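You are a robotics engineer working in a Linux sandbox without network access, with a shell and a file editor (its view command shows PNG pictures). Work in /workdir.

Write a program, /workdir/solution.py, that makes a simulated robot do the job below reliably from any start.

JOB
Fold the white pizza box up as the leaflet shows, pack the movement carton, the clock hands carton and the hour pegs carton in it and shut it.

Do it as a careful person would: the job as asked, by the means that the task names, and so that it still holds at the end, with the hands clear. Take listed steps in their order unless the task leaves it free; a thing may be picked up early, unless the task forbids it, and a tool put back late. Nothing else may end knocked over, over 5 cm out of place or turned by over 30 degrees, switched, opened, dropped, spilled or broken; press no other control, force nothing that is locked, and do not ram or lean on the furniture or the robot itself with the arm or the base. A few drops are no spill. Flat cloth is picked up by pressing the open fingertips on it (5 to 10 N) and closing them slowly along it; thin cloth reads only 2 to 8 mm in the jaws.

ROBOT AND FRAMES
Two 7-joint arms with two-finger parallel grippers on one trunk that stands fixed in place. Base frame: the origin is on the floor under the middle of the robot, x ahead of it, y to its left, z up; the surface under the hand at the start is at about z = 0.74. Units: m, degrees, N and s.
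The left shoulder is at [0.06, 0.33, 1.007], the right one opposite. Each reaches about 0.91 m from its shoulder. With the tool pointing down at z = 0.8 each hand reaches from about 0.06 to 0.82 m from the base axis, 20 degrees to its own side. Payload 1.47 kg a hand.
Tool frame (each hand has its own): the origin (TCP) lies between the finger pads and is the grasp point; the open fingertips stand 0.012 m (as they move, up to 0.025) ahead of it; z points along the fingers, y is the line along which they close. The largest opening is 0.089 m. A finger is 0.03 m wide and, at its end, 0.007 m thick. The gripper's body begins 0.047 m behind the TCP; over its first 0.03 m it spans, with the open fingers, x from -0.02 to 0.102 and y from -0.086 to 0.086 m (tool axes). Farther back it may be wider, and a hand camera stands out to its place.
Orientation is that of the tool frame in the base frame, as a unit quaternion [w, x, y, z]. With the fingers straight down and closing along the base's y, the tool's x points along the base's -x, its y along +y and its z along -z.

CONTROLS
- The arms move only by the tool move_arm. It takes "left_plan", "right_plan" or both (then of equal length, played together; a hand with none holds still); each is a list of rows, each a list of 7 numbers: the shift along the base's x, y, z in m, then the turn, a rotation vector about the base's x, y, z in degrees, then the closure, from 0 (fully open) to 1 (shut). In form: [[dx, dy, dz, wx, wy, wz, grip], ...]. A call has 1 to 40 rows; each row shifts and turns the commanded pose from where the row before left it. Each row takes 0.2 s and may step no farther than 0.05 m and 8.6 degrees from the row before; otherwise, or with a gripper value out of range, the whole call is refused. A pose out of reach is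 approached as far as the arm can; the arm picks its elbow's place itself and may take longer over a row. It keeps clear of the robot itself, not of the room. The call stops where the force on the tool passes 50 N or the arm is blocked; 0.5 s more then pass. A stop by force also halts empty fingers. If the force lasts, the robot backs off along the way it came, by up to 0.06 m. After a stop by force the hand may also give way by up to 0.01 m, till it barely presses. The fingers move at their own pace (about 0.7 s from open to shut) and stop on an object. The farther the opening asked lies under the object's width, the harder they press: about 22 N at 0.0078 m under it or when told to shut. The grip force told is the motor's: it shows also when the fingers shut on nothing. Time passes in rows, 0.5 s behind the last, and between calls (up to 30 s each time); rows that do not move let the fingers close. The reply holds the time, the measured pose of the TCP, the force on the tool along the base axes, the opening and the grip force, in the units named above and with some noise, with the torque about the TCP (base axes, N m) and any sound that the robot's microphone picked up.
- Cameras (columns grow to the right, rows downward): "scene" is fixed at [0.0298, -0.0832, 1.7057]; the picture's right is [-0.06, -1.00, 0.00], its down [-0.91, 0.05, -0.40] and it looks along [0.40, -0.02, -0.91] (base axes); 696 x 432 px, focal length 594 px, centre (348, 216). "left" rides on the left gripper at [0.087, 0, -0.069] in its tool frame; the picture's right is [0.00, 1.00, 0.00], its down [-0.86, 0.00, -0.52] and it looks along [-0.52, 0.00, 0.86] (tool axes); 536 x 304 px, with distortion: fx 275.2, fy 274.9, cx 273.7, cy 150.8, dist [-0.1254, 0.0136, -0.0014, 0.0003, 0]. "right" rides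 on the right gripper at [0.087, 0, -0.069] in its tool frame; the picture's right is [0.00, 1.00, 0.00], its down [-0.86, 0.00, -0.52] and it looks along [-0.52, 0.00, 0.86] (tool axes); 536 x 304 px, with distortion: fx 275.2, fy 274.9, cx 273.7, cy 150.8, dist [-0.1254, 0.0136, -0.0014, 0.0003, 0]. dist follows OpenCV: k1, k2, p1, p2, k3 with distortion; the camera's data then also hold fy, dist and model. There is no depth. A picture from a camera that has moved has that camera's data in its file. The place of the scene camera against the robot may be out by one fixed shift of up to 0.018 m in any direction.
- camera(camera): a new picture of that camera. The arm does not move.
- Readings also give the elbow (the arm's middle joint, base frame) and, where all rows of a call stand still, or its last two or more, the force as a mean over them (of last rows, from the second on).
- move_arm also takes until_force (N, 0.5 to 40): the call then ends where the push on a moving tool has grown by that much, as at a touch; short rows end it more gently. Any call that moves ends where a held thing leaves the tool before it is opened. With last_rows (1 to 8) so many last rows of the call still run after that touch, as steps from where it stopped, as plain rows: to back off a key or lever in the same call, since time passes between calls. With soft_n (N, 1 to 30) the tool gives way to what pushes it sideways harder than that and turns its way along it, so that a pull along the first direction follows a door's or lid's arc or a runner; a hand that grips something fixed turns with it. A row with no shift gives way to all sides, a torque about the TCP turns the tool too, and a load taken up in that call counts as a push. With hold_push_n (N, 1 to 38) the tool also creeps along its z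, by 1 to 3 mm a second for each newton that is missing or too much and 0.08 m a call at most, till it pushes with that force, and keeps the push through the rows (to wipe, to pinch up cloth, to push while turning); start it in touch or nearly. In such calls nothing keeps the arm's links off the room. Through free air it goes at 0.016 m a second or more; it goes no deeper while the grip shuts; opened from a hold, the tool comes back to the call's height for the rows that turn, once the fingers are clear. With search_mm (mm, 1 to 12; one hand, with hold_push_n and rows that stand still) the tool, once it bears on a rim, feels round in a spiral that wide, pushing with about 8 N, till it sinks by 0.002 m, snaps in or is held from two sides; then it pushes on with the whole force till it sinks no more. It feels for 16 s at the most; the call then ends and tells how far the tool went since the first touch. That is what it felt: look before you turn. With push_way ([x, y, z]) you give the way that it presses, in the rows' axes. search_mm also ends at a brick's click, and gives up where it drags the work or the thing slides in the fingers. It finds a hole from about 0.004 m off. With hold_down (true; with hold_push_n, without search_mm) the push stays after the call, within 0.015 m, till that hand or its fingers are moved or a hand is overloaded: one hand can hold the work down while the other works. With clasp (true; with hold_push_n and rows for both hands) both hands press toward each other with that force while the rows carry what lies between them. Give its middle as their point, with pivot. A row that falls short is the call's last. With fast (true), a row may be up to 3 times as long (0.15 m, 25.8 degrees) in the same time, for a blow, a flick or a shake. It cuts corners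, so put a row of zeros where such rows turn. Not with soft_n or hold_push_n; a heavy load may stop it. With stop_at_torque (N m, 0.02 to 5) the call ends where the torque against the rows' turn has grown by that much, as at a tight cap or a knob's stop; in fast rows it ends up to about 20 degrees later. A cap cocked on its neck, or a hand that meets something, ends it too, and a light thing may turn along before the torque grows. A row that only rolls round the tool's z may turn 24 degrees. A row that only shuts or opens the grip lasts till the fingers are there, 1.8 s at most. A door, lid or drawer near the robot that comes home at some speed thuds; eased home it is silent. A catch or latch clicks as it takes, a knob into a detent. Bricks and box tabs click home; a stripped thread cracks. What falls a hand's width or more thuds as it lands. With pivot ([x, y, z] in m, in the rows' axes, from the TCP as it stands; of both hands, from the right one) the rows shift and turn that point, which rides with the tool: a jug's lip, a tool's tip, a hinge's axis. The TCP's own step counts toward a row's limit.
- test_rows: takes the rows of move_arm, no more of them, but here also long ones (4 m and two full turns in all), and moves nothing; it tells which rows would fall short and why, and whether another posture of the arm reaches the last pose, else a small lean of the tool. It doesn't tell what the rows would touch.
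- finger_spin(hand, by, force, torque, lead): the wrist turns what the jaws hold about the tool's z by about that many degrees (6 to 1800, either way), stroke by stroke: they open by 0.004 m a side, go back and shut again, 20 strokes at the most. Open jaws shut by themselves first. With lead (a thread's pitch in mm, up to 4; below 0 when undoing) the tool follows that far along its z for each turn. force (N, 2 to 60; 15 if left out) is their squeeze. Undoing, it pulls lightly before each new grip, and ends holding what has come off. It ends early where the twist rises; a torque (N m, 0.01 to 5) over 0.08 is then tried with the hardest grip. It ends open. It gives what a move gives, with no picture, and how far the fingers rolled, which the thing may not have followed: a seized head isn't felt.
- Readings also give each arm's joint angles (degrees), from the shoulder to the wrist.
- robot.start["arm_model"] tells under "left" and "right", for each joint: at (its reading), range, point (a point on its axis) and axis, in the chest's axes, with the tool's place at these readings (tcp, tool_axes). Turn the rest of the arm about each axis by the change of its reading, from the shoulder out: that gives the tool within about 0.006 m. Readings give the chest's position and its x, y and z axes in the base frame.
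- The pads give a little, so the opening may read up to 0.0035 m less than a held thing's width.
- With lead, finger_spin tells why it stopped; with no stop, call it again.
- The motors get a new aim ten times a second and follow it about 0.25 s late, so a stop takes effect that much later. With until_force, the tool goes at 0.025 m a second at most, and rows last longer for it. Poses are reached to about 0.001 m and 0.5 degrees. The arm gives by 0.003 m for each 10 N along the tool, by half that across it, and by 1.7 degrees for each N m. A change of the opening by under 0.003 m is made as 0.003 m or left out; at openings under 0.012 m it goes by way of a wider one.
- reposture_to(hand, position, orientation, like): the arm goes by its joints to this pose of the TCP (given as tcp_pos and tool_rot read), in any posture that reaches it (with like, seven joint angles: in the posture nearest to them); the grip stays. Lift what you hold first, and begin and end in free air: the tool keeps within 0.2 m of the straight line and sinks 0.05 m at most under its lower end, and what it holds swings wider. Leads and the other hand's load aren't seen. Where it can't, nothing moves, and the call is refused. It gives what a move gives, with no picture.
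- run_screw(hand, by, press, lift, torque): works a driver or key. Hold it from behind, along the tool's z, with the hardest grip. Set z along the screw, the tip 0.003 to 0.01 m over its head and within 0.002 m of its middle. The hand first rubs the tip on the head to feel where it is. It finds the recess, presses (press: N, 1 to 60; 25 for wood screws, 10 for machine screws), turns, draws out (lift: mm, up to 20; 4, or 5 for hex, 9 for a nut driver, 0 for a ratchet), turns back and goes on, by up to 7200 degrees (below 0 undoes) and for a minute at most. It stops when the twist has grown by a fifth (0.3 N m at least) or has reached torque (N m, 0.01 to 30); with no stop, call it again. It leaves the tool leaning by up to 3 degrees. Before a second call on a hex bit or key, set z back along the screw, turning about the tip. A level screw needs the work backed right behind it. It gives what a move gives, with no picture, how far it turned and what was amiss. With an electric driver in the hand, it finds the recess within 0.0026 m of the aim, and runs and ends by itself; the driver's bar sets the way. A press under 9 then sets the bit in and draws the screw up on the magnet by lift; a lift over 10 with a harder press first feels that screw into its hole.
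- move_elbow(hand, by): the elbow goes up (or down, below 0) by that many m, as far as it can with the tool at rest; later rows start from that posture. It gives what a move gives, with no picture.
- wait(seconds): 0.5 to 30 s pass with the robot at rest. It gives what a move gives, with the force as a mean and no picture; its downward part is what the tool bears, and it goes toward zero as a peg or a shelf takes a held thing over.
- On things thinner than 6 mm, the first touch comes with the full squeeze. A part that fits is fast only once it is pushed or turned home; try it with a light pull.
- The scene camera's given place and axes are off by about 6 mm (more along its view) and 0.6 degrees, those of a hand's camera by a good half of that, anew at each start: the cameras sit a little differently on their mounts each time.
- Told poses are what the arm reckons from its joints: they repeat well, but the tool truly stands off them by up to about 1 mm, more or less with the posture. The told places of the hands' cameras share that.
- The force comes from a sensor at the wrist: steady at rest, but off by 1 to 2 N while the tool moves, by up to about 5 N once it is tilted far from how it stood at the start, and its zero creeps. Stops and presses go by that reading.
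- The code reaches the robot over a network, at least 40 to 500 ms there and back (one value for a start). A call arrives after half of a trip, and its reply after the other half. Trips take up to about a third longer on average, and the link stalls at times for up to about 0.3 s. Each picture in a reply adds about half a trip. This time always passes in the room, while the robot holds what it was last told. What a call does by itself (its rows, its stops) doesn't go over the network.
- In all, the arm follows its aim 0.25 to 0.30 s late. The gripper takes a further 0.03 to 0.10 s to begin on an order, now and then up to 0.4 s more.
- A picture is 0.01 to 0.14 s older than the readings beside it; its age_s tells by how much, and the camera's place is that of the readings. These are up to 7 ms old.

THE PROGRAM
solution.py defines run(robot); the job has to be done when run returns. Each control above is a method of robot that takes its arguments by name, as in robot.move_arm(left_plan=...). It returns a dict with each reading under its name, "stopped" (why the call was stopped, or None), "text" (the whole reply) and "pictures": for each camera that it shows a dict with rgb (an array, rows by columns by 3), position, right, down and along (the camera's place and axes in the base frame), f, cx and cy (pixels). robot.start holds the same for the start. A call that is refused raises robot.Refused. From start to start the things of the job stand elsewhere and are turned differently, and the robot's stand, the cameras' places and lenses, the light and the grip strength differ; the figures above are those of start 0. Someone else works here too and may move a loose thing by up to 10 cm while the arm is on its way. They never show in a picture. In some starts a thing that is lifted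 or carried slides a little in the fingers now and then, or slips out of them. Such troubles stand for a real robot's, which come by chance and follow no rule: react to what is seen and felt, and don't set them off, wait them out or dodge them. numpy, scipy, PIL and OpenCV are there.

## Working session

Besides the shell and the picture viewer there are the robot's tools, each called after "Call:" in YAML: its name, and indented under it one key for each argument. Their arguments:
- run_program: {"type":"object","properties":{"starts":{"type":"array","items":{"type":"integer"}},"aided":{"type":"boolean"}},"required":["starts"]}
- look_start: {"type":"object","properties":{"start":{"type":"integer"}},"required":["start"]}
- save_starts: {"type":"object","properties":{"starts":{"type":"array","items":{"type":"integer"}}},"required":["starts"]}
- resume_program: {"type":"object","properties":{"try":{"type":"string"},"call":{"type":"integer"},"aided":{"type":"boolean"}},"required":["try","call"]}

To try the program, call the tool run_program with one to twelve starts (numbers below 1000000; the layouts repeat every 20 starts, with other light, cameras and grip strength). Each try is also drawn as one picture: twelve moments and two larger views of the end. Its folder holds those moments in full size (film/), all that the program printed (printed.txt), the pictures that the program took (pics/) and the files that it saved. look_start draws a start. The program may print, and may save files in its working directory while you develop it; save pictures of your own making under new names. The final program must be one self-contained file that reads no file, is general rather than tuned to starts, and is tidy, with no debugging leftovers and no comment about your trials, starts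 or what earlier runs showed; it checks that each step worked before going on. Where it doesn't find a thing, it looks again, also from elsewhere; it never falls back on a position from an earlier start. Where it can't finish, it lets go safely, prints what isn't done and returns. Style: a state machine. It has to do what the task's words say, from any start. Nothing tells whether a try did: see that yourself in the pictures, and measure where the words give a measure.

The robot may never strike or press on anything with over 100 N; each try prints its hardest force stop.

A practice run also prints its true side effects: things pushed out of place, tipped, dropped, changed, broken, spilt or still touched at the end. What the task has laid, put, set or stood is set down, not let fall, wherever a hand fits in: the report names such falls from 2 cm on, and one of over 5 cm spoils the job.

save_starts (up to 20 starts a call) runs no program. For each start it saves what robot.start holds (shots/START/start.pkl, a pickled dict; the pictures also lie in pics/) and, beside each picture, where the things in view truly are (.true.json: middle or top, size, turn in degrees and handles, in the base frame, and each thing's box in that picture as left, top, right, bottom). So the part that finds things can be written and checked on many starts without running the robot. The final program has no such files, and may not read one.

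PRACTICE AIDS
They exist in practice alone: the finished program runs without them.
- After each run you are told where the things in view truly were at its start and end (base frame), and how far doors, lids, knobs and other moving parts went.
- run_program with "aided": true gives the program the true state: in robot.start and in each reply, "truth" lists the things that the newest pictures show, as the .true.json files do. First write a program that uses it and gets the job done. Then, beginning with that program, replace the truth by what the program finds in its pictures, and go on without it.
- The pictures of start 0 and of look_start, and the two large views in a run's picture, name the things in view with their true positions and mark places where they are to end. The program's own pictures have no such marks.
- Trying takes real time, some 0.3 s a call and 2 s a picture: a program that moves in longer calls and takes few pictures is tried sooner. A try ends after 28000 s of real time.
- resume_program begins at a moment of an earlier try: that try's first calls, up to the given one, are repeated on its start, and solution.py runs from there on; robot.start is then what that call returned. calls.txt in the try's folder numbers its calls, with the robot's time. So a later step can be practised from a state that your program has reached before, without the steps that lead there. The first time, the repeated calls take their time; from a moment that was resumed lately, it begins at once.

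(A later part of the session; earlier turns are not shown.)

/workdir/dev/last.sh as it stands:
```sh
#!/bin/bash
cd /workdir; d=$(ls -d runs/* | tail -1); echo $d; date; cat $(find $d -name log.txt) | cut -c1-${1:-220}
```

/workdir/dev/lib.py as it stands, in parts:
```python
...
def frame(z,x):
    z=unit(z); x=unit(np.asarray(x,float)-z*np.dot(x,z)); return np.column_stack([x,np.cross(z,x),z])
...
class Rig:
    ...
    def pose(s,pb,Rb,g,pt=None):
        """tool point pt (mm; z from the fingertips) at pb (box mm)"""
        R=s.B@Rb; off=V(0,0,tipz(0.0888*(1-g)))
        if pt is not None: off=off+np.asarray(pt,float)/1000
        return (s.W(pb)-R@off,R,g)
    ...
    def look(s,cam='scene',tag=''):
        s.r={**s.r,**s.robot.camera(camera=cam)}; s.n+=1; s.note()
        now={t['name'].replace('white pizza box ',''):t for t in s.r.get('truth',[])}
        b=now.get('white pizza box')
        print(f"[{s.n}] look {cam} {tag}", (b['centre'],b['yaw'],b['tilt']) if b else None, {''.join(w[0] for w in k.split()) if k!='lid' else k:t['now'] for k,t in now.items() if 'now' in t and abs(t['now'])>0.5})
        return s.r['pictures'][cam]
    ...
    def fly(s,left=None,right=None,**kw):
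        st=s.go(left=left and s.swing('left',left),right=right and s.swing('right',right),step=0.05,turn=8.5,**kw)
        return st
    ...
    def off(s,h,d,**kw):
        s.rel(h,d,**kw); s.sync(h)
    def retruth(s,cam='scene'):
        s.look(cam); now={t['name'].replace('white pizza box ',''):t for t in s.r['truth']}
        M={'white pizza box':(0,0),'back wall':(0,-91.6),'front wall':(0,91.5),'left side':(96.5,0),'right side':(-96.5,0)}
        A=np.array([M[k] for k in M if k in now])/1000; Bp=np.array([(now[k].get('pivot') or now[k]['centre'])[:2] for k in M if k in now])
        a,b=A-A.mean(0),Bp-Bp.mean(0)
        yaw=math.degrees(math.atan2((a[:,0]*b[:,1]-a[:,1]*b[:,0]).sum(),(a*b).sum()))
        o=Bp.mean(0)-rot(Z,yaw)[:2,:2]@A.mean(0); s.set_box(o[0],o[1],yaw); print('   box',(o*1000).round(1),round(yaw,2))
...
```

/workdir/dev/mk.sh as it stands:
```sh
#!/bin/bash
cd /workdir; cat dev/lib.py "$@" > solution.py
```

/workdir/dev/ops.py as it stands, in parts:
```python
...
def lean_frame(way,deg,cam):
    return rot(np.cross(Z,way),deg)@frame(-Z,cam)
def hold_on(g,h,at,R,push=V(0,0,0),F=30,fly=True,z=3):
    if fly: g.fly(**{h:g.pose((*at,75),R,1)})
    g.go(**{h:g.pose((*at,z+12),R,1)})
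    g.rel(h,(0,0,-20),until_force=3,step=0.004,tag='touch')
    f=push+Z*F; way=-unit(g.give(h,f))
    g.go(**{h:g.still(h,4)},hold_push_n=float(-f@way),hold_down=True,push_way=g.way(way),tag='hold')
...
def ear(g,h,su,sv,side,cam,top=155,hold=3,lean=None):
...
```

```bash
cd /workdir; dev/last.sh 150
```

```text
runs/026_start0
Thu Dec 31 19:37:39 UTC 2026
[1] look scene  ([0.362, -0.16, 0.742], -175.0, 0) {'rs': 78.1, 'rfe': -1.1}
   box [ 362. -160.] 5.2
[2] 59.4  | l tip[-10.1  -0.4  74.6] err[-0.  -0.4 -0.4] rot0.4 F[ 0.   0.3 -0.7] w0.0
[3] 60.4  | l tip[-9.1 -0.1 15.4] err[ 0.8 -0.   0.4] rot0.2 F[ 0.3 -0.  -0.2] w0.0
[4] 62.0 touch | l tip[-10.   -0.7   4.6] err[-0.9 -0.6  9.2] rot0.0 F[-0.3 -0.1  0.2] w0.0 STOP touch
[5] 63.5 hold | l tip[-9.8 -0.9  3.4] err[-0.1  0.3 -1.4] rot1.4 F[-3.5  1.1 25.2] w0.0
[6] 65.2  | r tip[122.2  -4.   27.4] err[-0.7  0.1 -0.3] rot0.3 F[-0.1  0.1 -0.4] w61.9
[7] 66.0  | r tip[121.6  -4.4   7.2] err[ 0.4 -0.3  0.6] rot0.5 F[0.2 0.5 0.1] w61.9
[8] 67.4 touch table | r tip[121.7  -3.8   3.2] err[ 0.1  0.6 11. ] rot0.0 F[-0.1  0.1  0.1] w61.9 STOP touch
   sink 2.12
[9] 68.8 press | r tip[115.8  -4.3   2.7] err[-6.1 -0.5  1.3] rot0.6 F[4.6 0.1 1.1] w63.3
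[10] 70.7 roll | r tip[115.1  -4.7   5.1] err[2.2 0.3 1.6] rot0.5 F[ 7.8  2.8 -1.4] w64.1
[11] 72.1 twist | r tip[113.8   1.8   5. ] err[6.4 1.1 1.4] rot0.3 F[ 7.2  1.8 -1.6] w63.6
[12] 74.7 up | r tip[106.9  -1.2  27.5] err[  0.5 -31.1  -2.4] rot2.4 F[ 7.1  0.1 -2.1] w63.6
   felt offset [  1.7 -16.   -1. ]
[13] 78.0 arc 138 | r tip[58.4 -1.  31.3] err[3.2 0.2 3. ] rot0.3 F[ 2.1 -0.1  4.2] w27.2
   reckoned angle 136.7
[14] 82.6 wait | r tip[58.  -1.  30.9] err[1.9 0.2 2.2] rot0.2 F[ 2.2 -0.5  3.8] w27.2
   angles {'ls': 134.2, 'rs': 78.1, 'rfe': -1.1, 'rbe': -1.2}
[16] 83.7  | r tip[70.4 -0.5 73.2] err[-0.6  0.7 -0.6] rot0.3 F[ 0.3  0.5 -0.4] w26.9
   angles {'ls': 77.1, 'rs': 78.1, 'rfe': -1.1, 'rbe': -1.2}
[18] look scene  ([0.362, -0.161, 0.741], -175.0, 0) {'ls': 77.1, 'rs': 78.1, 'rfe': -1.1, 'rbe': -1.2}
   box [ 362. -161.] 5.2
[19] 84.8  | l tip[-9.2 10.1 12. ] err[-0.2  3.  -4.8] rot1.4 F[ 0.1 -0.  -0.6] w0.0
[20] 88.4  | l tip[-33.7  12.5  73. ] err[-35.7 -29.8  -1.5] rot28.3 F[-1.3 -1.5  1. ] w0.0 STOP stopped in row 16 (right hand): the force on the tool
STOPPED stopped in row 16 (right hand): the force on the tool passed its limit at 59 N (the readings are from after the stop) (hand on the other arm);
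```

```bash
cd /workdir; cat > dev/e2.py <<'E'
def main(robot):
    g=Rig(robot); g.retruth(); t=78; t2=77
    g.fly(right=g.pose((100,-170,100),frame(-Z,-Y),1))
    g.off('left',(0,0,80)); hold_on(g,'left',(0,50),lean_frame(Y,15,-X),F=15,fly=True)
    ear(g,'right',1,-1,t2,-Y); ear(g,'right',-1,-1,t,-Y,lean=(X,15))
    g.retruth()
    g.off('left',(0,0,80)); g.fly(left=g.pose((0,200,150),frame(-Z,-X),1)); g.fly(left=g.pose((80,200,150),frame(-Z,Y),1))
    hold_on(g,'right',(0,-55),lean_frame(-Y,20,X),F=15)
    ear(g,'left',1,1,t2,Y); ear(g,'left',-1,1,t,Y); g.retruth(); g.look('left')
E
dev/mk.sh dev/ops.py dev/e2.py
```

```text
(no output)
```

Call:
resume_program:
  try: "026_start0"
  call: 59
  aided: true

```text
start 0: the program ran to its end; ended at 160 s after 45 calls; force stops 0; side effects: set box is still touched; picture: runs/027_start0/film.png
truly, at the start (base frame, m): white pizza box middle [0.423, -0.136, 0.741], turned -174.0 degrees; movement carton middle [0.559, 0.179, 0.763], turned 100.0 degrees; white pizza box inside top [0.423, -0.138, 0.743], turned -174.0 degrees; clock hands carton middle [0.475, 0.163, 0.76], turned 100.0 degrees; hour pegs carton middle [0.401, 0.15, 0.761], turned 100.0 degrees; box folding leaflet middle [0.672, -0.198, 0.873], turned -84.0 degrees; white pizza box left side middle [0.543, -0.123, 0.741], turned to 0.0 degrees (shut 90.0, open 0.0); white pizza box left back ear middle [0.556, -0.238, 0.741], turned to 0.0 degrees (shut 90.0, open 0.0); white pizza box back wall middle [0.436, -0.252, 0.741], turned to -0.0 degrees (shut 90.0, open 0.0); white pizza box left front ear middle [0.53, -0.006, 0.741], turned to -0.0 degrees (shut 90.0, open 0.0); order goods board middle [0.48, 0.164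, 0.746], turned 100.0 degrees; white pizza box front wall middle [0.41, -0.021, 0.741], turned to -0.0 degrees (shut 90.0, open 0.0); white pizza box left lid wing middle [0.559, -0.353, 0.741], turned to 0.0 degrees (shut 90.0, open 0.0); white pizza box wall top middle [0.407, 0.007, 0.741], turned to -0.0 degrees (shut 90.0, open 0.0); white pizza box lid middle [0.449, -0.362, 0.741], turned to 0.0 degrees (shut 90.0, open 0.0); white pizza box right side middle [0.303, -0.15, 0.741], turned to 0.0 degrees (shut 90.0, open 0.0)
truly, at the end (base frame, m): white pizza box middle [0.377, -0.148, 0.741], turned -166.0 degrees; movement carton middle [0.559, 0.179, 0.763], turned 100.0 degrees; white pizza box inside top [0.377, -0.15, 0.743], turned -166.0 degrees; clock hands carton middle [0.475, 0.163, 0.76], turned 100.0 degrees; hour pegs carton middle [0.401, 0.15, 0.761], turned 100.0 degrees; white pizza box back wall middle [0.405, -0.261, 0.741], turned to 0.0 degrees (shut 90.0, open 0.0); white pizza box right front ear middle [0.282, -0.08, 0.773], turned to 88.0 degrees (shut 90.0, open 0.0); white pizza box left back ear middle [0.474, -0.216, 0.773], turned to 87.9 degrees (shut 90.0, open 0.0); white pizza box right back ear middle [0.306, -0.285, 0.765], turned to 3.3 degrees (shut 90.0, open 0.0); white pizza box front wall middle [0.348, -0.036, 0.742], turned to 0.8 degrees (shut 90.0, open 0.0); white pizza box left side middle [0.478, -0.123, 0.765], turned to 71.9 degrees (shut 90.0, open 0.0); white pizza box right side middle [0.276, -0.174, 0.765], turned to 73.2 degrees (shut 90.0, open 0.0); white pizza box wall top middle [0.341, -0.009, 0.742], turned to 0.0 degrees (shut 90.0, open 0.0); white pizza box inner wall middle [0.335, 0.018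, 0.743], turned to -0.0 degrees (shut 90.0, open 0.0); white pizza box left front ear middle [0.429, -0.044, 0.774], turned to 89.0 degrees (shut 90.0, open 0.0); white pizza box lid middle [0.432, -0.369, 0.741], turned to -0.0 degrees (shut 90.0, open 0.0)
truly, parts that move: white pizza box left side turns from 90 (shut) to 0 (open) degrees: 0 at the start, 0 to 134.2 on the way, 71.9 at the end; white pizza box left back ear turns from 90 (shut) to 0 (open) degrees: 0 at the start, -0.1 to 154.4 on the way, 87.9 at the end; white pizza box back wall turns from 90 (shut) to 0 (open) degrees: -0 at the start, -0.1 to -0 on the way, 0 at the end; white pizza box left front ear turns from 90 (shut) to 0 (open) degrees: -0 at the start, -0.1 to 155.5 on the way, 89 at the end; white pizza box front wall turns from 90 (shut) to 0 (open) degrees: -0 at the start, -0 to 0.9 on the way, 0.8 at the end; white pizza box left lid wing turns from 90 (shut) to 0 (open) degrees: 0 at the start, 0 to 0.1 on the way, 0.1 at the end; white pizza box wall top turns from 90 (shut) to 0 (open) degrees: -0 at the start, -0 to -0 on the way, 0 at the end; white pizza box lid turns from 90 (shut) to 0 (open) degrees: 0 at the start, 0 to 0 on the way, -0 at the end
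```

```bash
cd /workdir; dev/last.sh 150
```

```text
runs/027_start0
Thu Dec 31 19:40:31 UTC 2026
[1] look scene  ([0.362, -0.161, 0.741], -175.0, 0) {'ls': 77.1, 'rs': 78.1, 'rfe': -1.1, 'rbe': -1.2}
   box [ 362. -161.] 5.2
[2] 85.5  | r tip[  99.5 -170.9  100. ] err[-0.4 -1.   0. ] rot0.5 F[-0.1  0.3 -0.2] w0.0
[3] 86.5  | l tip[-9.9 10.4 62.1] err[-0.5  2.2 -1.8] rot1.7 F[ 0.5 -0.3 -0.1] w0.0
[4] 88.9  | l tip[ 0.7 48.9 75.3] err[ 0.6 -1.1  0.3] rot0.3 F[-0.3 -0.2 -0.5] w0.0
[5] 89.9  | l tip[ 0.1 50.  15.2] err[ 0.2 -0.1  0.3] rot0.5 F[-0.1 -0.1 -0.3] w0.0
[6] 91.4 touch | l tip[ 0.6 50.5  4. ] err[0.4 0.5 8.8] rot0.1 F[ 0.3 -0.4  0.3] w0.0 STOP touch
[7] 92.8 hold | l tip[ 0.6 50.5  3.3] err[-0.2  0.3 -0.8] rot0.8 F[ 0.6  0.7 14.7] w0.0
[8] 93.9  | r tip[ 129.7 -117.2   79.8] err[ 0.7  1.  -0.2] rot0.3 F[-0.3  0.  -0.4] w0.0
[9] 94.9  | r tip[ 128.8 -118.    19.5] err[-0.1  0.2 -0.5] rot0.4 F[-0.4  0.3 -0.4] w0.0
[10] 98.3 ear | r tip[ 73.  -59.5  20.3] err[-0.3 -0.1  0.3] rot0.5 F[-0.8 -0.3  0.2] w0.0
[11] 101.9 wait | r tip[ 72.7 -60.   20.2] err[-0.3 -0.5 -0.1] rot0.2 F[-0.9 -0.  -0.1] w0.0
   angles {'lbe': 153.8, 'ls': 73.3, 'rs': 78.1, 'rfe': -1.1, 'rbe': -1.1}
[13] 104.0 back | r tip[  62.4 -102.2   80. ] err[-0.4 -0.5  0. ] rot0.3 F[ 0.   0.1 -0.5] w0.0
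   angles {'lbe': 88.2, 'rs': 78.1, 'ls': 73.3, 'rfe': -1.1}
[15] 106.6  | r tip[-127.  -118.3   79.7] err[ 1.2 -0.1 -0.2] rot0.3 F[ 0.6 -0.2 -0.6] w0.0
[16] 107.7  | r tip[-129.2 -117.7   20. ] err[-0.6  0.4 -0. ] rot0.5 F[ 0.9  0.5 -0.4] w0.0
[17] 111.1 ear | r tip[-72.5 -60.   20.4] err[ 0.5 -0.4  0.4] rot0.4 F[-1.3 -1.8  1.8] w0.0
[18] 114.7 wait | r tip[-72.6 -60.   20.4] err[-0.6 -0.5  0.4] rot0.0 F[-1.2 -2.   2. ] w0.0
   angles {'rs': 124.1, 'fw': 0.9, 'rfe': -1.2, 'ls': 73.3, 'lbe': 87.9}
[20] 116.8 back | r tip[ -62.8 -101.7   80.1] err[-0.6 -0.   0.2] rot0.3 F[ 0.4  0.2 -0.8] w0.0
   angles {'fw': 0.8, 'rbe': 3.3, 'rs': 78.5, 'rfe': -1.2, 'ls': 73.3, 'lbe': 87.9}
[22] look scene  ([0.378, -0.149, 0.741], -166.0, 0) {'fw': 0.8, 'rbe': 3.3, 'rs': 78.5, 'rfe': -1.2, 'ls': 73.3, 'lbe': 87.9}
   box [ 377.6 -148.8] 14.15
[23] 118.1  | l tip[-11.8  45.5  74.2] err[-0.2  0.5 -0.6] rot0.7 F[-0.1 -0.1  0.1] w0.0
[24] 119.6  | l tip[ -0.3 199.9 150.9] err[-0.3  0.   0.9] rot0.5 F[ 0.1 -0.   0.3] w0.0
[25] 127.0  | l tip[ 81.6 201.2 150.6] err[1.4 1.1 0.6] rot0.6 F[ 0.1 -0.   0. ] w0.0
[26] 131.3  | r tip[ -0.5 -55.4  74.8] err[-0.5 -0.2 -0.1] rot0.5 F[ 0.1  0.2 -0.9] w0.0
[27] 132.3  | r tip[  0.2 -54.6  14.5] err[ 0.3  0.3 -0.5] rot0.5 F[-0.3  0.4 -0.3] w0.0
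[28] 133.8 touch | r tip[  0.2 -55.    4.5] err[-0.  -0.4 10. ] rot0.1 F[-0.2  0.1  0.5] w0.0 STOP touch
[29] 135.2 hold | r tip[  0.2 -55.2   3.4] err[-0.1 -0.2 -1.1] rot0.5 F[-0.2 -0.6 16.1] w0.0
[30] 136.5  | l tip[128.3 118.7  79.5] err[-0.7  0.5 -0.5] rot0.4 F[-0.1  0.1  0.1] w0.0
[31] 137.7  | l tip[129.3 117.9  20.2] err[ 0.4 -0.3  0.2] rot0.2 F[-0.  -0.2  0.2] w0.0
[32] 141.1 ear | l tip[73.1 59.3 20.1] err[-0.1 -0.2  0.1] rot0.1 F[-0.4 -0.4  0.3] w0.0
[33] 144.7 wait | l tip[73.1 59.6 20.2] err[-0.   0.3  0.1] rot0.1 F[-0.5 -0.1  0.5] w0.0
   angles {'lfe': 155.1, 'ls': 71.9, 'lbe': 87.9, 'fw': 0.8, 'rbe': 3.3, 'rs': 78.4, 'rfe': -1.2}
[35] 146.8 back | l tip[ 63.  101.6  79.8] err[ 0.3 -0.  -0.2] rot0.3 F[-0.2  0.1  0. ] w0.0
   angles {'lfe': 89.0, 'lbe': 87.9, 'rbe': 3.3, 'rs': 78.4, 'ls': 71.9, 'fw': 0.8, 'rfe': -1.2}
[37] 149.1  | l tip[-128.7  118.6   79.6] err[-0.3  0.5 -0.4] rot0.4 F[-0.2 -0.   0.1] w0.0
[38] 150.2  | l tip[-128.7  117.4   20.3] err[ 0.  -0.9  0.3] rot0.5 F[-0.  -0.1  0. ] w0.0
[39] 153.6 ear | l tip[-72.2  59.4  20.3] err[ 0.5 -0.1  0.3] rot0.3 F[0.  0.5 0.2] w0.0
[40] 157.2 wait | l tip[-72.2  59.5  20.3] err[0.  0.1 0. ] rot0.0 F[0.1 0.2 0.2] w0.0
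   angles {'rfe': 153.5, 'rs': 73.4, 'lbe': 87.9, 'fw': 0.8, 'rbe': 3.3, 'ls': 71.9, 'lfe': 89.0}
[42] 159.3 back | l tip[-62.4 101.7  80.4] err[-0.   0.1  0.4] rot0.4 F[-0.2 -0.1  0.3] w0.0
   angles {'rfe': 88.1, 'lbe': 87.9, 'rbe': 3.3, 'fw': 0.8, 'ls': 71.9, 'rs': 73.2, 'lfe': 89.0}
[44] look scene  ([0.377, -0.148, 0.741], -166.0, 0) {'rfe': 88.1, 'lbe': 87.9, 'rbe': 3.3, 'fw': 0.8, 'ls': 71.9, 'rs': 73.2, 'lfe': 89.0}
   box [ 376.6 -148.4] 14.18
[45] look left  ([0.377, -0.148, 0.741], -166.0, 0) {'rfe': 88.0, 'lbe': 87.9, 'rbe': 3.3, 'fw': 0.8, 'ls': 71.9, 'rs': 73.2, 'lfe': 89.0}
```

```bash
cd /workdir; ls; ls dev runs | head -100; cat dev/lib.py
```

```text
dev
pics
runs
shots
solution.py
start0
v
dev:
base.py
comp.py
e1.py
e2.py
geo0.py
last.sh
lib.py
mk.sh
ops.py
poses.json
rect.py
top.py

runs:
002_start0
003_start0
004_start0
005_start0
006_start0
007_start0
008_start0
009_start0
010_start0
011_start0
012_start0
013_start0
014_start0
015_start0
016_start0
017_start0
018_start0
019_start0
020_start0
021_start0
022_start0
023_start0
024_start0
025_start0
026_start0
027_start0
import numpy as np, cv2, math, time
from scipy.spatial.transform import Rotation as Rot
np.set_printoptions(precision=1, suppress=True, linewidth=200)
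X,Y,Z=np.eye(3)
_LOG=[]
def print(*a):
    if not _LOG: _LOG.append(open('log.txt','w'))
    _LOG[0].write(' '.join(str(x) for x in a)+'\n'); _LOG[0].flush()
def q2R(q): return Rot.from_quat([q[1], q[2], q[3], q[0]]).as_matrix()
def R2q(R):
    q = Rot.from_matrix(R).as_quat(); return [float(q[3]), float(q[0]), float(q[1]), float(q[2])]
def unit(a): a=np.asarray(a,float); return a/np.linalg.norm(a)
def rot(axis, deg): return Rot.from_rotvec(unit(axis) * math.radians(deg)).as_matrix()
def rv(R): return np.degrees(Rot.from_matrix(R).as_rotvec())
def frame(z,x):
    z=unit(z); x=unit(np.asarray(x,float)-z*np.dot(x,z)); return np.column_stack([x,np.cross(z,x),z])
DOWN = np.diag([-1.0, 1.0, -1.0])
def tipz(w):
    y=w/2+0.026-0.035
    return 0.059098+math.sqrt(0.055**2-y*y)+0.061-0.15
def V(*a): return np.array(a,float)
def rodr(a,th):
    K=np.array([[0,-a[2],a[1]],[a[2],0,-a[0]],[-a[1],a[0],0]]); return np.eye(3)+math.sin(th)*K+(1-math.cos(th))*K@K
class Kin:
    def __init__(s,m,chest):
        s.at=np.radians(m['at']); s.lim=np.radians(m['range']); s.pt=np.array(m['point'])+chest
        s.ax=np.array([unit(a) for a in m['axis']]); s.tcp=np.array(m['tcp'])+chest
        A=np.array(m['tool_axes']).T; u,_,vt=np.linalg.svd(A); s.Rt=u@vt
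    def fk(s,q):
        R=np.eye(3); t=np.zeros(3); P=[];A=[]
        for i in range(7):
            P.append(R@s.pt[i]+t); A.append(R@s.ax[i])
            Q=rodr(s.ax[i],q[i]-s.at[i]); t=R@(s.pt[i]-Q@s.pt[i])+t; R=R@Q
        return R@s.tcp+t,R@s.Rt,np.array(P),np.array(A)
    def ik(s,p,R,q,n=60,pull=0.3):
        q=np.array(q,float)
        for it in range(n):
            p0,R0,P,A=s.fk(q)
            e=np.r_[p-p0,0.3*np.radians(rv(R@R0.T))]
            J=np.vstack([np.cross(A,p0-P).T,0.3*A.T])
            Ji=J.T@np.linalg.inv(J@J.T+1e-4*np.eye(6))
            pref=np.zeros(7); pref[2]=-q[2]*pull*(it<n-8)
            dq=Ji@e+(np.eye(7)-Ji@J)@pref
            q+=dq*min(1,0.3/(np.abs(dq).max()+1e-9))
        q[6]=(q[6]+np.pi)%(2*np.pi)-np.pi
        return q,np.linalg.norm(e)
    def solve(s,p,R):
        d=p-s.pt[0]; q=np.radians([s.ax[0][2]*np.degrees(np.arctan2(d[1],d[0])),0,0,0,0,0,0])
        q[1:]=np.radians([10,0,70,0,60,0])
        q[6]=np.radians(rv(R@s.fk(q)[1].T)@s.fk(q)[3][6])
        return s.ik(p,R,q)
class Stop(Exception): pass
class Rig:
    strict=True
    def __init__(s,robot):
        s.robot=robot; s.r=robot.start; s.n=0
        s.p={};s.R={};s.g={}
        s.kin={h:Kin(robot.start['arm_model'][h],np.array(robot.start['chest position'])) for h in ('left','right')}
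        for h in ('left','right'):
            s.sync(h); s.g[h]=float(np.clip(1-s.r[h+'_width']/0.0888,0,1))
        s.T={}; s.note()
        s.o=None
    def note(s):
        for t in s.r.get('truth',[]) or []: s.T[t['name'].replace('white pizza box ','')]=t
    def set_box(s,x,y,yaw): s.o=V(x,y,0.74); s.B=rot(Z,yaw)
    def box_truth(s):
        s.r=s.robot.camera(camera='scene'); s.n+=1; s.note()
        b=s.T['white pizza box']; yaw=b['yaw']+180
        now={t['name'].replace('white pizza box ',''):t for t in s.r['truth']}
        for n,sg in (('back wall',-1),('front wall',1)):
            pass
        s.set_box(b['centre'][0],b['centre'][1],yaw)
    def sync(s,h):
        s.p[h]=np.array(s.r[h+'_tcp_pos']); s.R[h]=q2R(s.r[h+'_tool_rot'])
        f=np.array(s.r[h+'_force'])
        if np.linalg.norm(f)>1.6: s.p[h]=s.p[h]-s.C(h)@f
    def C(s,h):
        p,R,P,A=s.kin[h].fk(np.radians(s.r[h+'_joint angles'])); J=np.cross(A,p+R[:,2]*0.02-P).T
        return 1.05*(J@np.diag(1/V(1500,1500,1000,1000,1000,800,800))@J.T+R@np.diag([.15e-3,.15e-3,.3e-3])@R.T)
    def give(s,h,f):
        """box mm that the tool gives under the box-frame force f"""
        return s.B.T@s.C(h)@s.B@f*1000
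    def W(s,pb): return s.o+s.B@(np.asarray(pb,float)/1000)
    def toB(s,p): return (np.asarray(p)-s.o)@s.B*1000
    def pose(s,pb,Rb,g,pt=None):
        """tool point pt (mm; z from the fingertips) at pb (box mm)"""
        R=s.B@Rb; off=V(0,0,tipz(0.0888*(1-g)))
        if pt is not None: off=off+np.asarray(pt,float)/1000
        return (s.W(pb)-R@off,R,g)
    def tip(s,h,pt=(0,0,0)):
        R=q2R(s.r[h+'_tool_rot'])
        return s.toB(np.array(s.r[h+'_tcp_pos'])+R@(V(0,0,tipz(s.r[h+'_width']))+V(*pt)/1000))
    def force(s,h): return np.array(s.r[h+'_force'])@s.B
    def rows(s,h,poses,step,turn):
        p,R=s.p[h],s.R[h]; out=[]
        for (p1,R1,g) in poses:
            d=p1-p; w=rv(R1@R.T)
            n=int(max(1,np.ceil(max(np.linalg.norm(d)/step,np.linalg.norm(w)/turn)-1e-6)))
            out+=[[*map(float,d/n),*map(float,w/n),float(g)] for _ in range(n)]
            p,R=p1,R1
        return out
    def go(s,left=None,right=None,step=0.04,turn=8,tag='',**kw):
        plan={}
        for h,ps in (('left',left),('right',right)):
            if ps is None: continue
            if isinstance(ps,tuple): ps=[ps]
            plan[h]=(s.rows(h,ps,step,turn),ps[-1])
        n=max(len(v[0]) for v in plan.values())
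        for h,(rows,last) in plan.items(): rows+=[[0,0,0,0,0,0,rows[-1][6]]]*(n-len(rows))
        for i in range(0,n,40):
            s.r=s.robot.move_arm(**{h+'_plan':v[0][i:i+40] for h,v in plan.items()},**kw); s.n+=1
            if s.r['stopped']: break
        for h,(rows,last) in plan.items():
            s.g[h]=last[2]
            s.p[h],s.R[h]=last[0],last[1]
        s.note()
        s.log(tag,plan)
        for h in plan: s.sync(h)
        for k in s.r:
            if 'out of reach' in k and s.strict: raise Stop(k+' '+str(s.r[k]))
        if s.r['stopped'] and 'as was asked' not in s.r['stopped'] and s.strict: raise Stop(s.r['stopped'])
        return s.r['stopped']
    def log(s,tag,hands=('left','right')):
        t=f"[{s.n}] {s.r['time']:.1f} {tag}"
        for h in hands:
            e=(np.array(s.r[h+'_tcp_pos'])-s.p[h])@s.B*1000
            t+=f" | {h[0]} tip{s.tip(h)} err{e} rot{np.linalg.norm(rv(q2R(s.r[h+'_tool_rot'])@s.R[h].T)):.1f} F{s.force(h)} w{s.r[h+'_width']*1000:.1f}"
        if s.r['stopped']: t+=' STOP '+(str(s.r['stopped'])[:130] if 'as was asked' not in s.r['stopped'] else 'touch')
        for k in s.r:
            if 'sound' in k or 'heard' in k or 'reach' in k: t+=f'\n      !! {k}={s.r[k]}'
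        print(t)
        with open('joints.txt','a') as f: f.write(repr((tag,s.r['left_joint angles'],s.r['right_joint angles'],[str(s.r[k]) for k in s.r if 'out of reach' in k],s.r['stopped']))+'\n')
    def rel(s,h,d,g=None,**kw):
        return s.go(**{h:(s.p[h]+s.B@V(*d)/1000,s.R[h],s.g[h] if g is None else g)},**kw)
    def look(s,cam='scene',tag=''):
        s.r={**s.r,**s.robot.camera(camera=cam)}; s.n+=1; s.note()
        now={t['name'].replace('white pizza box ',''):t for t in s.r.get('truth',[])}
        b=now.get('white pizza box')
        print(f"[{s.n}] look {cam} {tag}", (b['centre'],b['yaw'],b['tilt']) if b else None, {''.join(w[0] for w in k.split()) if k!='lid' else k:t['now'] for k,t in now.items() if 'now' in t and abs(t['now'])>0.5})
        return s.r['pictures'][cam]
    def wait(s,t=0.5,tag='wait',hands=('left','right')):
        s.r=s.robot.wait(seconds=t); s.n+=1; s.log(tag,hands)
    def swing(s,h,pose):
        """poses that lead to pose, rolling the way that the wrist allows"""
        p1,R1,g=pose; p0,R0=s.p[h],s.R[h]
        q1,e=s.kin[h].solve(p1,R1); q0=np.radians(s.r[h+'_joint angles'])
        k=s.kin[h]; sg=np.sign(k.ax[6]@k.Rt[:,2])
        want=np.degrees(q1[6]-q0[6])*sg
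        ax=np.cross(R0[:,2],R1[:,2]); an=math.degrees(math.atan2(np.linalg.norm(ax),R0[:,2]@R1[:,2]))
        ax=ax if an>1e-3 else X
        D=(rot(ax,an)@R0).T@R1; tw=math.degrees(math.atan2(D[1,0],D[0,0]))
        tw+=360*round((want-tw)/360)
        n=int(max(1,np.ceil(max(np.linalg.norm(p1-p0)/0.045,math.hypot(an,tw)/8))))
        if e>0.001: print('   swing',h,'q',np.degrees(q1),round(e,4),'twist',round(tw))
        return [(p0+(p1-p0)*i/n,rot(ax,an*i/n)@R0@rot(Z,tw*i/n),g) for i in range(1,n+1)]
    def fly(s,left=None,right=None,**kw):
        st=s.go(left=left and s.swing('left',left),right=right and s.swing('right',right),step=0.05,turn=8.5,**kw)
        return st
    def still(s,h,n): return [(s.p[h],s.R[h],s.g[h])]*n
    def way(s,d): return list(map(float,s.B@unit(d)))
    def hold(s,h,F,n=3): s.go(**{h:s.still(h,n)},hold_push_n=F,hold_down=True,push_way=[0,0,-1],tag='hold')
    def off(s,h,d,**kw):
        s.rel(h,d,**kw); s.sync(h)
    def retruth(s,cam='scene'):
        s.look(cam); now={t['name'].replace('white pizza box ',''):t for t in s.r['truth']}
        M={'white pizza box':(0,0),'back wall':(0,-91.6),'front wall':(0,91.5),'left side':(96.5,0),'right side':(-96.5,0)}
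        A=np.array([M[k] for k in M if k in now])/1000; Bp=np.array([(now[k].get('pivot') or now[k]['centre'])[:2] for k in M if k in now])
        a,b=A-A.mean(0),Bp-Bp.mean(0)
        yaw=math.degrees(math.atan2((a[:,0]*b[:,1]-a[:,1]*b[:,0]).sum(),(a*b).sum()))
        o=Bp.mean(0)-rot(Z,yaw)[:2,:2]@A.mean(0); s.set_box(o[0],o[1],yaw); print('   box',(o*1000).round(1),round(yaw,2))
    def about(s,h,pt,Rb,d=(0,0,0),n=1):
        """n poses that turn the commanded pose by Rb (box axes) about tool point pt and shift it by d"""
        p,R=s.p[h],s.R[h]; off=V(0,0,tipz(0.0888*(1-s.g[h])))+V(*pt)/1000; c=p+R@off; w=s.B@rv(Rb); out=[]
        for i in range(1,n+1):
            Q=Rot.from_rotvec(np.radians(w*i/n)).as_matrix()@R
            out.append((c+s.B@V(*d)/1000*i/n-Q@off,Q,s.g[h]))
        return out

    def ang(s,*names,cams=('scene','left','right')):
        got={}
        for c in cams:
            s.r={**s.r,**s.robot.camera(camera=c)}; s.n+=1
            for t in s.r['truth']:
                if 'now' in t: got[t['name'].replace('white pizza box ','')]=t['now']
            if all(n in got for n in names): break
        print('   angles',{''.join(w[0] for w in k.split()) if k!='lid' else k:v for k,v in got.items() if abs(v)>0.5})
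        return [got.get(n) for n in names]
def run(robot):
    try: main(robot)
    except Stop as e: print('STOPPED',e)
```

```bash
cd /workdir; cat dev/ops.py; cat dev/e2.py; cat dev/mk.sh dev/last.sh; cat dev/poses.json | head -30
```

```text
def drag(g,h,goal,camera,at=(0,0),F=10):
    """drag the blank so that its frame comes to goal (x,y,yaw); tool x along camera (box axes)"""
    R=frame(-Z,camera)
    g.fly(**{h:g.pose((*at,40),R,0)})
    g.go(**{h:g.pose((*at,8),R,0)})
    g.rel(h,(0,0,-15),until_force=3,step=0.003,tag='touch')
    g.go(**{h:g.still(h,2)},hold_push_n=F,tag='press')
    z=g.p[h][2]; g.set_box(*goal); p,Rw,_=g.pose((*at,3),R,0); p[2]=z
    g.go(**{h:(p,Rw,0)},hold_push_n=F,step=0.012,turn=4,tag='drag')
def lean_frame(way,deg,cam):
    return rot(np.cross(Z,way),deg)@frame(-Z,cam)
def hold_on(g,h,at,R,push=V(0,0,0),F=30,fly=True,z=3):
    if fly: g.fly(**{h:g.pose((*at,75),R,1)})
    g.go(**{h:g.pose((*at,z+12),R,1)})
    g.rel(h,(0,0,-20),until_force=3,step=0.004,tag='touch')
    f=push+Z*F; way=-unit(g.give(h,f))
    g.go(**{h:g.still(h,4)},hold_push_n=float(-f@way),hold_down=True,push_way=g.way(way),tag='hold')
def scoop_frame(e,cam,phi,twist=0,roll=0):
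    b=np.cross(Z,e)
    return rot(Z,twist)@rot(e,roll)@rot(b,phi)@frame(-Z,cam)
def follow(g,h,path,**kw):
    """play the nominal path as steps from wherever the hand is aimed now"""
    g.p[h],g.R[h]=path[0][0],path[0][1]
    return g.go(**{h:path[1:]},**kw)

def scoop(g,h,H,e,L,cam,lean=20,F=7):
    """raise the flap with hinge point H, outward way e and length L to 36 degrees; gives the hinge as felt"""
    gr=0.3; w=88.8*(1-gr)/2; b=np.cross(Z,e)
    s=np.sign(frame(-Z,cam)[:,1]@e); k=np.sign(cam@b)
    A=(15*k,s*w,0); B=(-15*k,s*w,0)
    R=scoop_frame(e,cam,5,8)
    g.fly(**{h:g.pose(H+e*(L+6)+Z*25,R,gr,A)})
    g.go(**{h:g.pose(H+e*(L+4)+Z*4,R,gr,A)})
    g.rel(h,(0,0,-15),until_force=2,step=0.002,tag='touch table')
    kw=dict(hold_push_n=F,push_way=g.way(-e))
    sink=max(0,g.give(h,e*F+Z*0.5)[2]); print('   sink',round(sink,2))
    g.go(**{h:g.about(h,A,np.eye(3),-Z*sink,2)+g.about(h,A,np.eye(3),-Z*sink,1)*2},tag='press',**kw)
    g.go(**{h:g.about(h,B,rot(e,11),(0,0,0.5),6)},tag='roll',**kw)
    g.go(**{h:g.about(h,A,rot(Z,-12),(0,0,0),4)},tag='twist',**kw)
    def corner(t):
        a=math.radians(t); return H+e*(L*math.cos(a)+1.5*math.sin(a))+Z*(1.5+L*math.sin(a)-1.5*math.cos(a))
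    t0=math.degrees(5.1/L)
    def at(t):
        phi=np.interp(t,(t0,30),(5,lean)); f=np.interp(t,(t0,30),(1,0)); d=np.interp(t,(t0,36),(4.5,6))
        R=scoop_frame(e,cam,phi,-4*f,11*f)
        return g.pose(corner(t)+R[:,2]*d,R,gr,B)
    follow(g,h,[at(t) for t in np.linspace(t0,36,11)],tag='up',**kw)
    tip=g.tip(h,(0,s*w,0)); want=corner(36)+scoop_frame(e,cam,lean)[:,2]*6
    print('   felt offset',tip-want)
    if g.force(h)@e<2: raise Stop('flap lost')
    return H+e*((tip-want)@e)+b*((tip-H)@b)
def arc_pose(g,H,e,L,cam,t,lean,gr,h=None):
    """outer pad's tip bears on the flap at t degrees"""
    w=88.8*(1-gr)/2; s=np.sign(frame(-Z,cam)[:,1]@e); a=math.radians(t)
    d=e*math.cos(a)+Z*math.sin(a); n=Z*math.cos(a)-e*math.sin(a)
    R=scoop_frame(e,cam,lean); P=H+Z*1.5-n*1.5
    if h: P=P+g.give(h,n*np.interp(t,(36,125),(6,4.5)))
    k=np.interp(t,(36,90-lean),(6,11))
    tip=P+d*L+R[:,2]*k if t<90-lean else P+d*(L-11)
    return g.pose(tip,R,gr,(0,s*w,0)),tip
def arc(g,h,H,e,L,cam,t0,top,lean=20,g0=0.3):
    ts=np.linspace(t0,top,int((top-t0)/8)+2)[1:]
    gr=lambda t: float(np.interp(t,(70,115),(g0,0.7)))
    g.go(**{h:[arc_pose(g,H,e,L,cam,t,lean,gr(t),h)[0] for t in ts]},tag=f'arc {top}')
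    s=np.sign(frame(-Z,cam)[:,1]@e); tip=g.tip(h,(0,s*g.r[h+'_width']*500,0))-H-Z*1.5
    t=math.degrees(math.atan2(tip[2],tip@e)+math.asin(1.5/math.hypot(tip[2],tip@e)))
    print('   reckoned angle',round(t,1)); return t
def fold(g,h,name,H,e,L,cam,top,hold=4,lean=12):
    H=scoop(g,h,H,e,L,cam,lean=lean)
    arc(g,h,H,e,L,cam,36,top,lean); g.wait(hold,hands=[h]); g.ang(name)
    g.off(h,e*15+Z*45); return g.ang(name)[0]
def carry(g,h,H,e,cam,t,goal,r=20):
    R=scoop_frame(e,cam,90-t)
    P=lambda r,gr,lift=0: g.pose(H+Z*(1.5+lift)-R[:,2]*r,R,gr)
    g.fly(**{h:P(75,0.6)}); g.go(**{h:P(r,0.6)},step=0.02); g.go(**{h:P(r,1)},tag='pinch')
    up=P(r,1,2); g.set_box(*goal)
    g.go(**{h:[up,P(r,1,2),P(r,1,0.5)]},step=0.015,turn=4,tag='carry')
    g.go(**{h:P(r,0.6,0.5)},tag='open'); g.go(**{h:P(80,0.6)})
def ear(g,h,su,sv,side,cam,top=155,hold=3,lean=None):
    R=frame(-Z,cam) if lean is None else lean_frame(*lean,cam)
    H=V(su*(96.5+25*math.cos(math.radians(side))),sv*88,0)
    def at(t,z=20):
        a=math.radians(t); d=sv*Y*math.cos(a)-su*X*math.sin(a); n=-su*X*math.cos(a)-sv*Y*math.sin(a)
        k=15*abs(n@R[:,0])+7*abs(n@R[:,1])
        return g.pose(H+38*d-(k+1.5)*n+Z*z,R,1)
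    g.fly(**{h:at(-22,80)}); g.go(**{h:at(-22)},step=0.03)
    g.go(**{h:[at(t) for t in np.linspace(-10,top,14)]},tag='ear'); g.wait(hold,hands=[h])
    name=('left' if su>0 else 'right')+(' front' if sv>0 else ' back')+' ear'
    g.ang(name,cams=['scene'])
    g.go(**{h:[at(t) for t in np.linspace(top,95,5)]+[at(95,80)]},tag='back'); g.ang(name,cams=['scene'])
def main(robot):
    g=Rig(robot); g.retruth(); t=78; t2=77
    g.fly(right=g.pose((100,-170,100),frame(-Z,-Y),1))
    g.off('left',(0,0,80)); hold_on(g,'left',(0,50),lean_frame(Y,15,-X),F=15,fly=True)
    ear(g,'right',1,-1,t2,-Y); ear(g,'right',-1,-1,t,-Y,lean=(X,15))
    g.retruth()
    g.off('left',(0,0,80)); g.fly(left=g.pose((0,200,150),frame(-Z,-X),1)); g.fly(left=g.pose((80,200,150),frame(-Z,Y),1))
    hold_on(g,'right',(0,-55),lean_frame(-Y,20,X),F=15)
    ear(g,'left',1,1,t2,Y); ear(g,'left',-1,1,t,Y); g.retruth(); g.look('left')
#!/bin/bash
cd /workdir; cat dev/lib.py "$@" > solution.py
#!/bin/bash
cd /workdir; d=$(ls -d runs/* | tail -1); echo $d; date; cat $(find $d -name log.txt) | cut -c1-${1:-220}
{"0": [0.423, -0.136, 6.461810062498777], "1": [0.459, -0.158, -1.5795784413267593], "2": [0.492, -0.262, 1.9556937652190884], "3": [0.421, -0.148, -1.9561629971152357], "4": [0.416, -0.17, -7.375449531547306], "5": [0.43, -0.136, -27.066827652350383], "6": [0.524, -0.078, 6.167183151238089], "7": [0.448, -0.137, 8.641124499827109], "8": [0.497, -0.107, -5.0322007759193434], "9": [0.546, -0.247, -28.32663743282664], "10": [0.416, -0.118, -10.830368130802352], "11": [0.477, -0.269, -18.21076707657977], "12": [0.428, -0.166, -0.6551484159517428], "13": [0.504, -0.232, 1.4895802319302225], "14": [0.498, -0.304, 4.085653104296584], "15": [0.448, -0.061, -19.497734388152455], "16": [0.485, -0.228, -16.674650187742618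], "17": [0.472, -0.173, 10.632026188065952], "18": [0.429, -0.141, -2.9844830618848124], "19": [0.515, -0.295, 12.623102430368581]}
```

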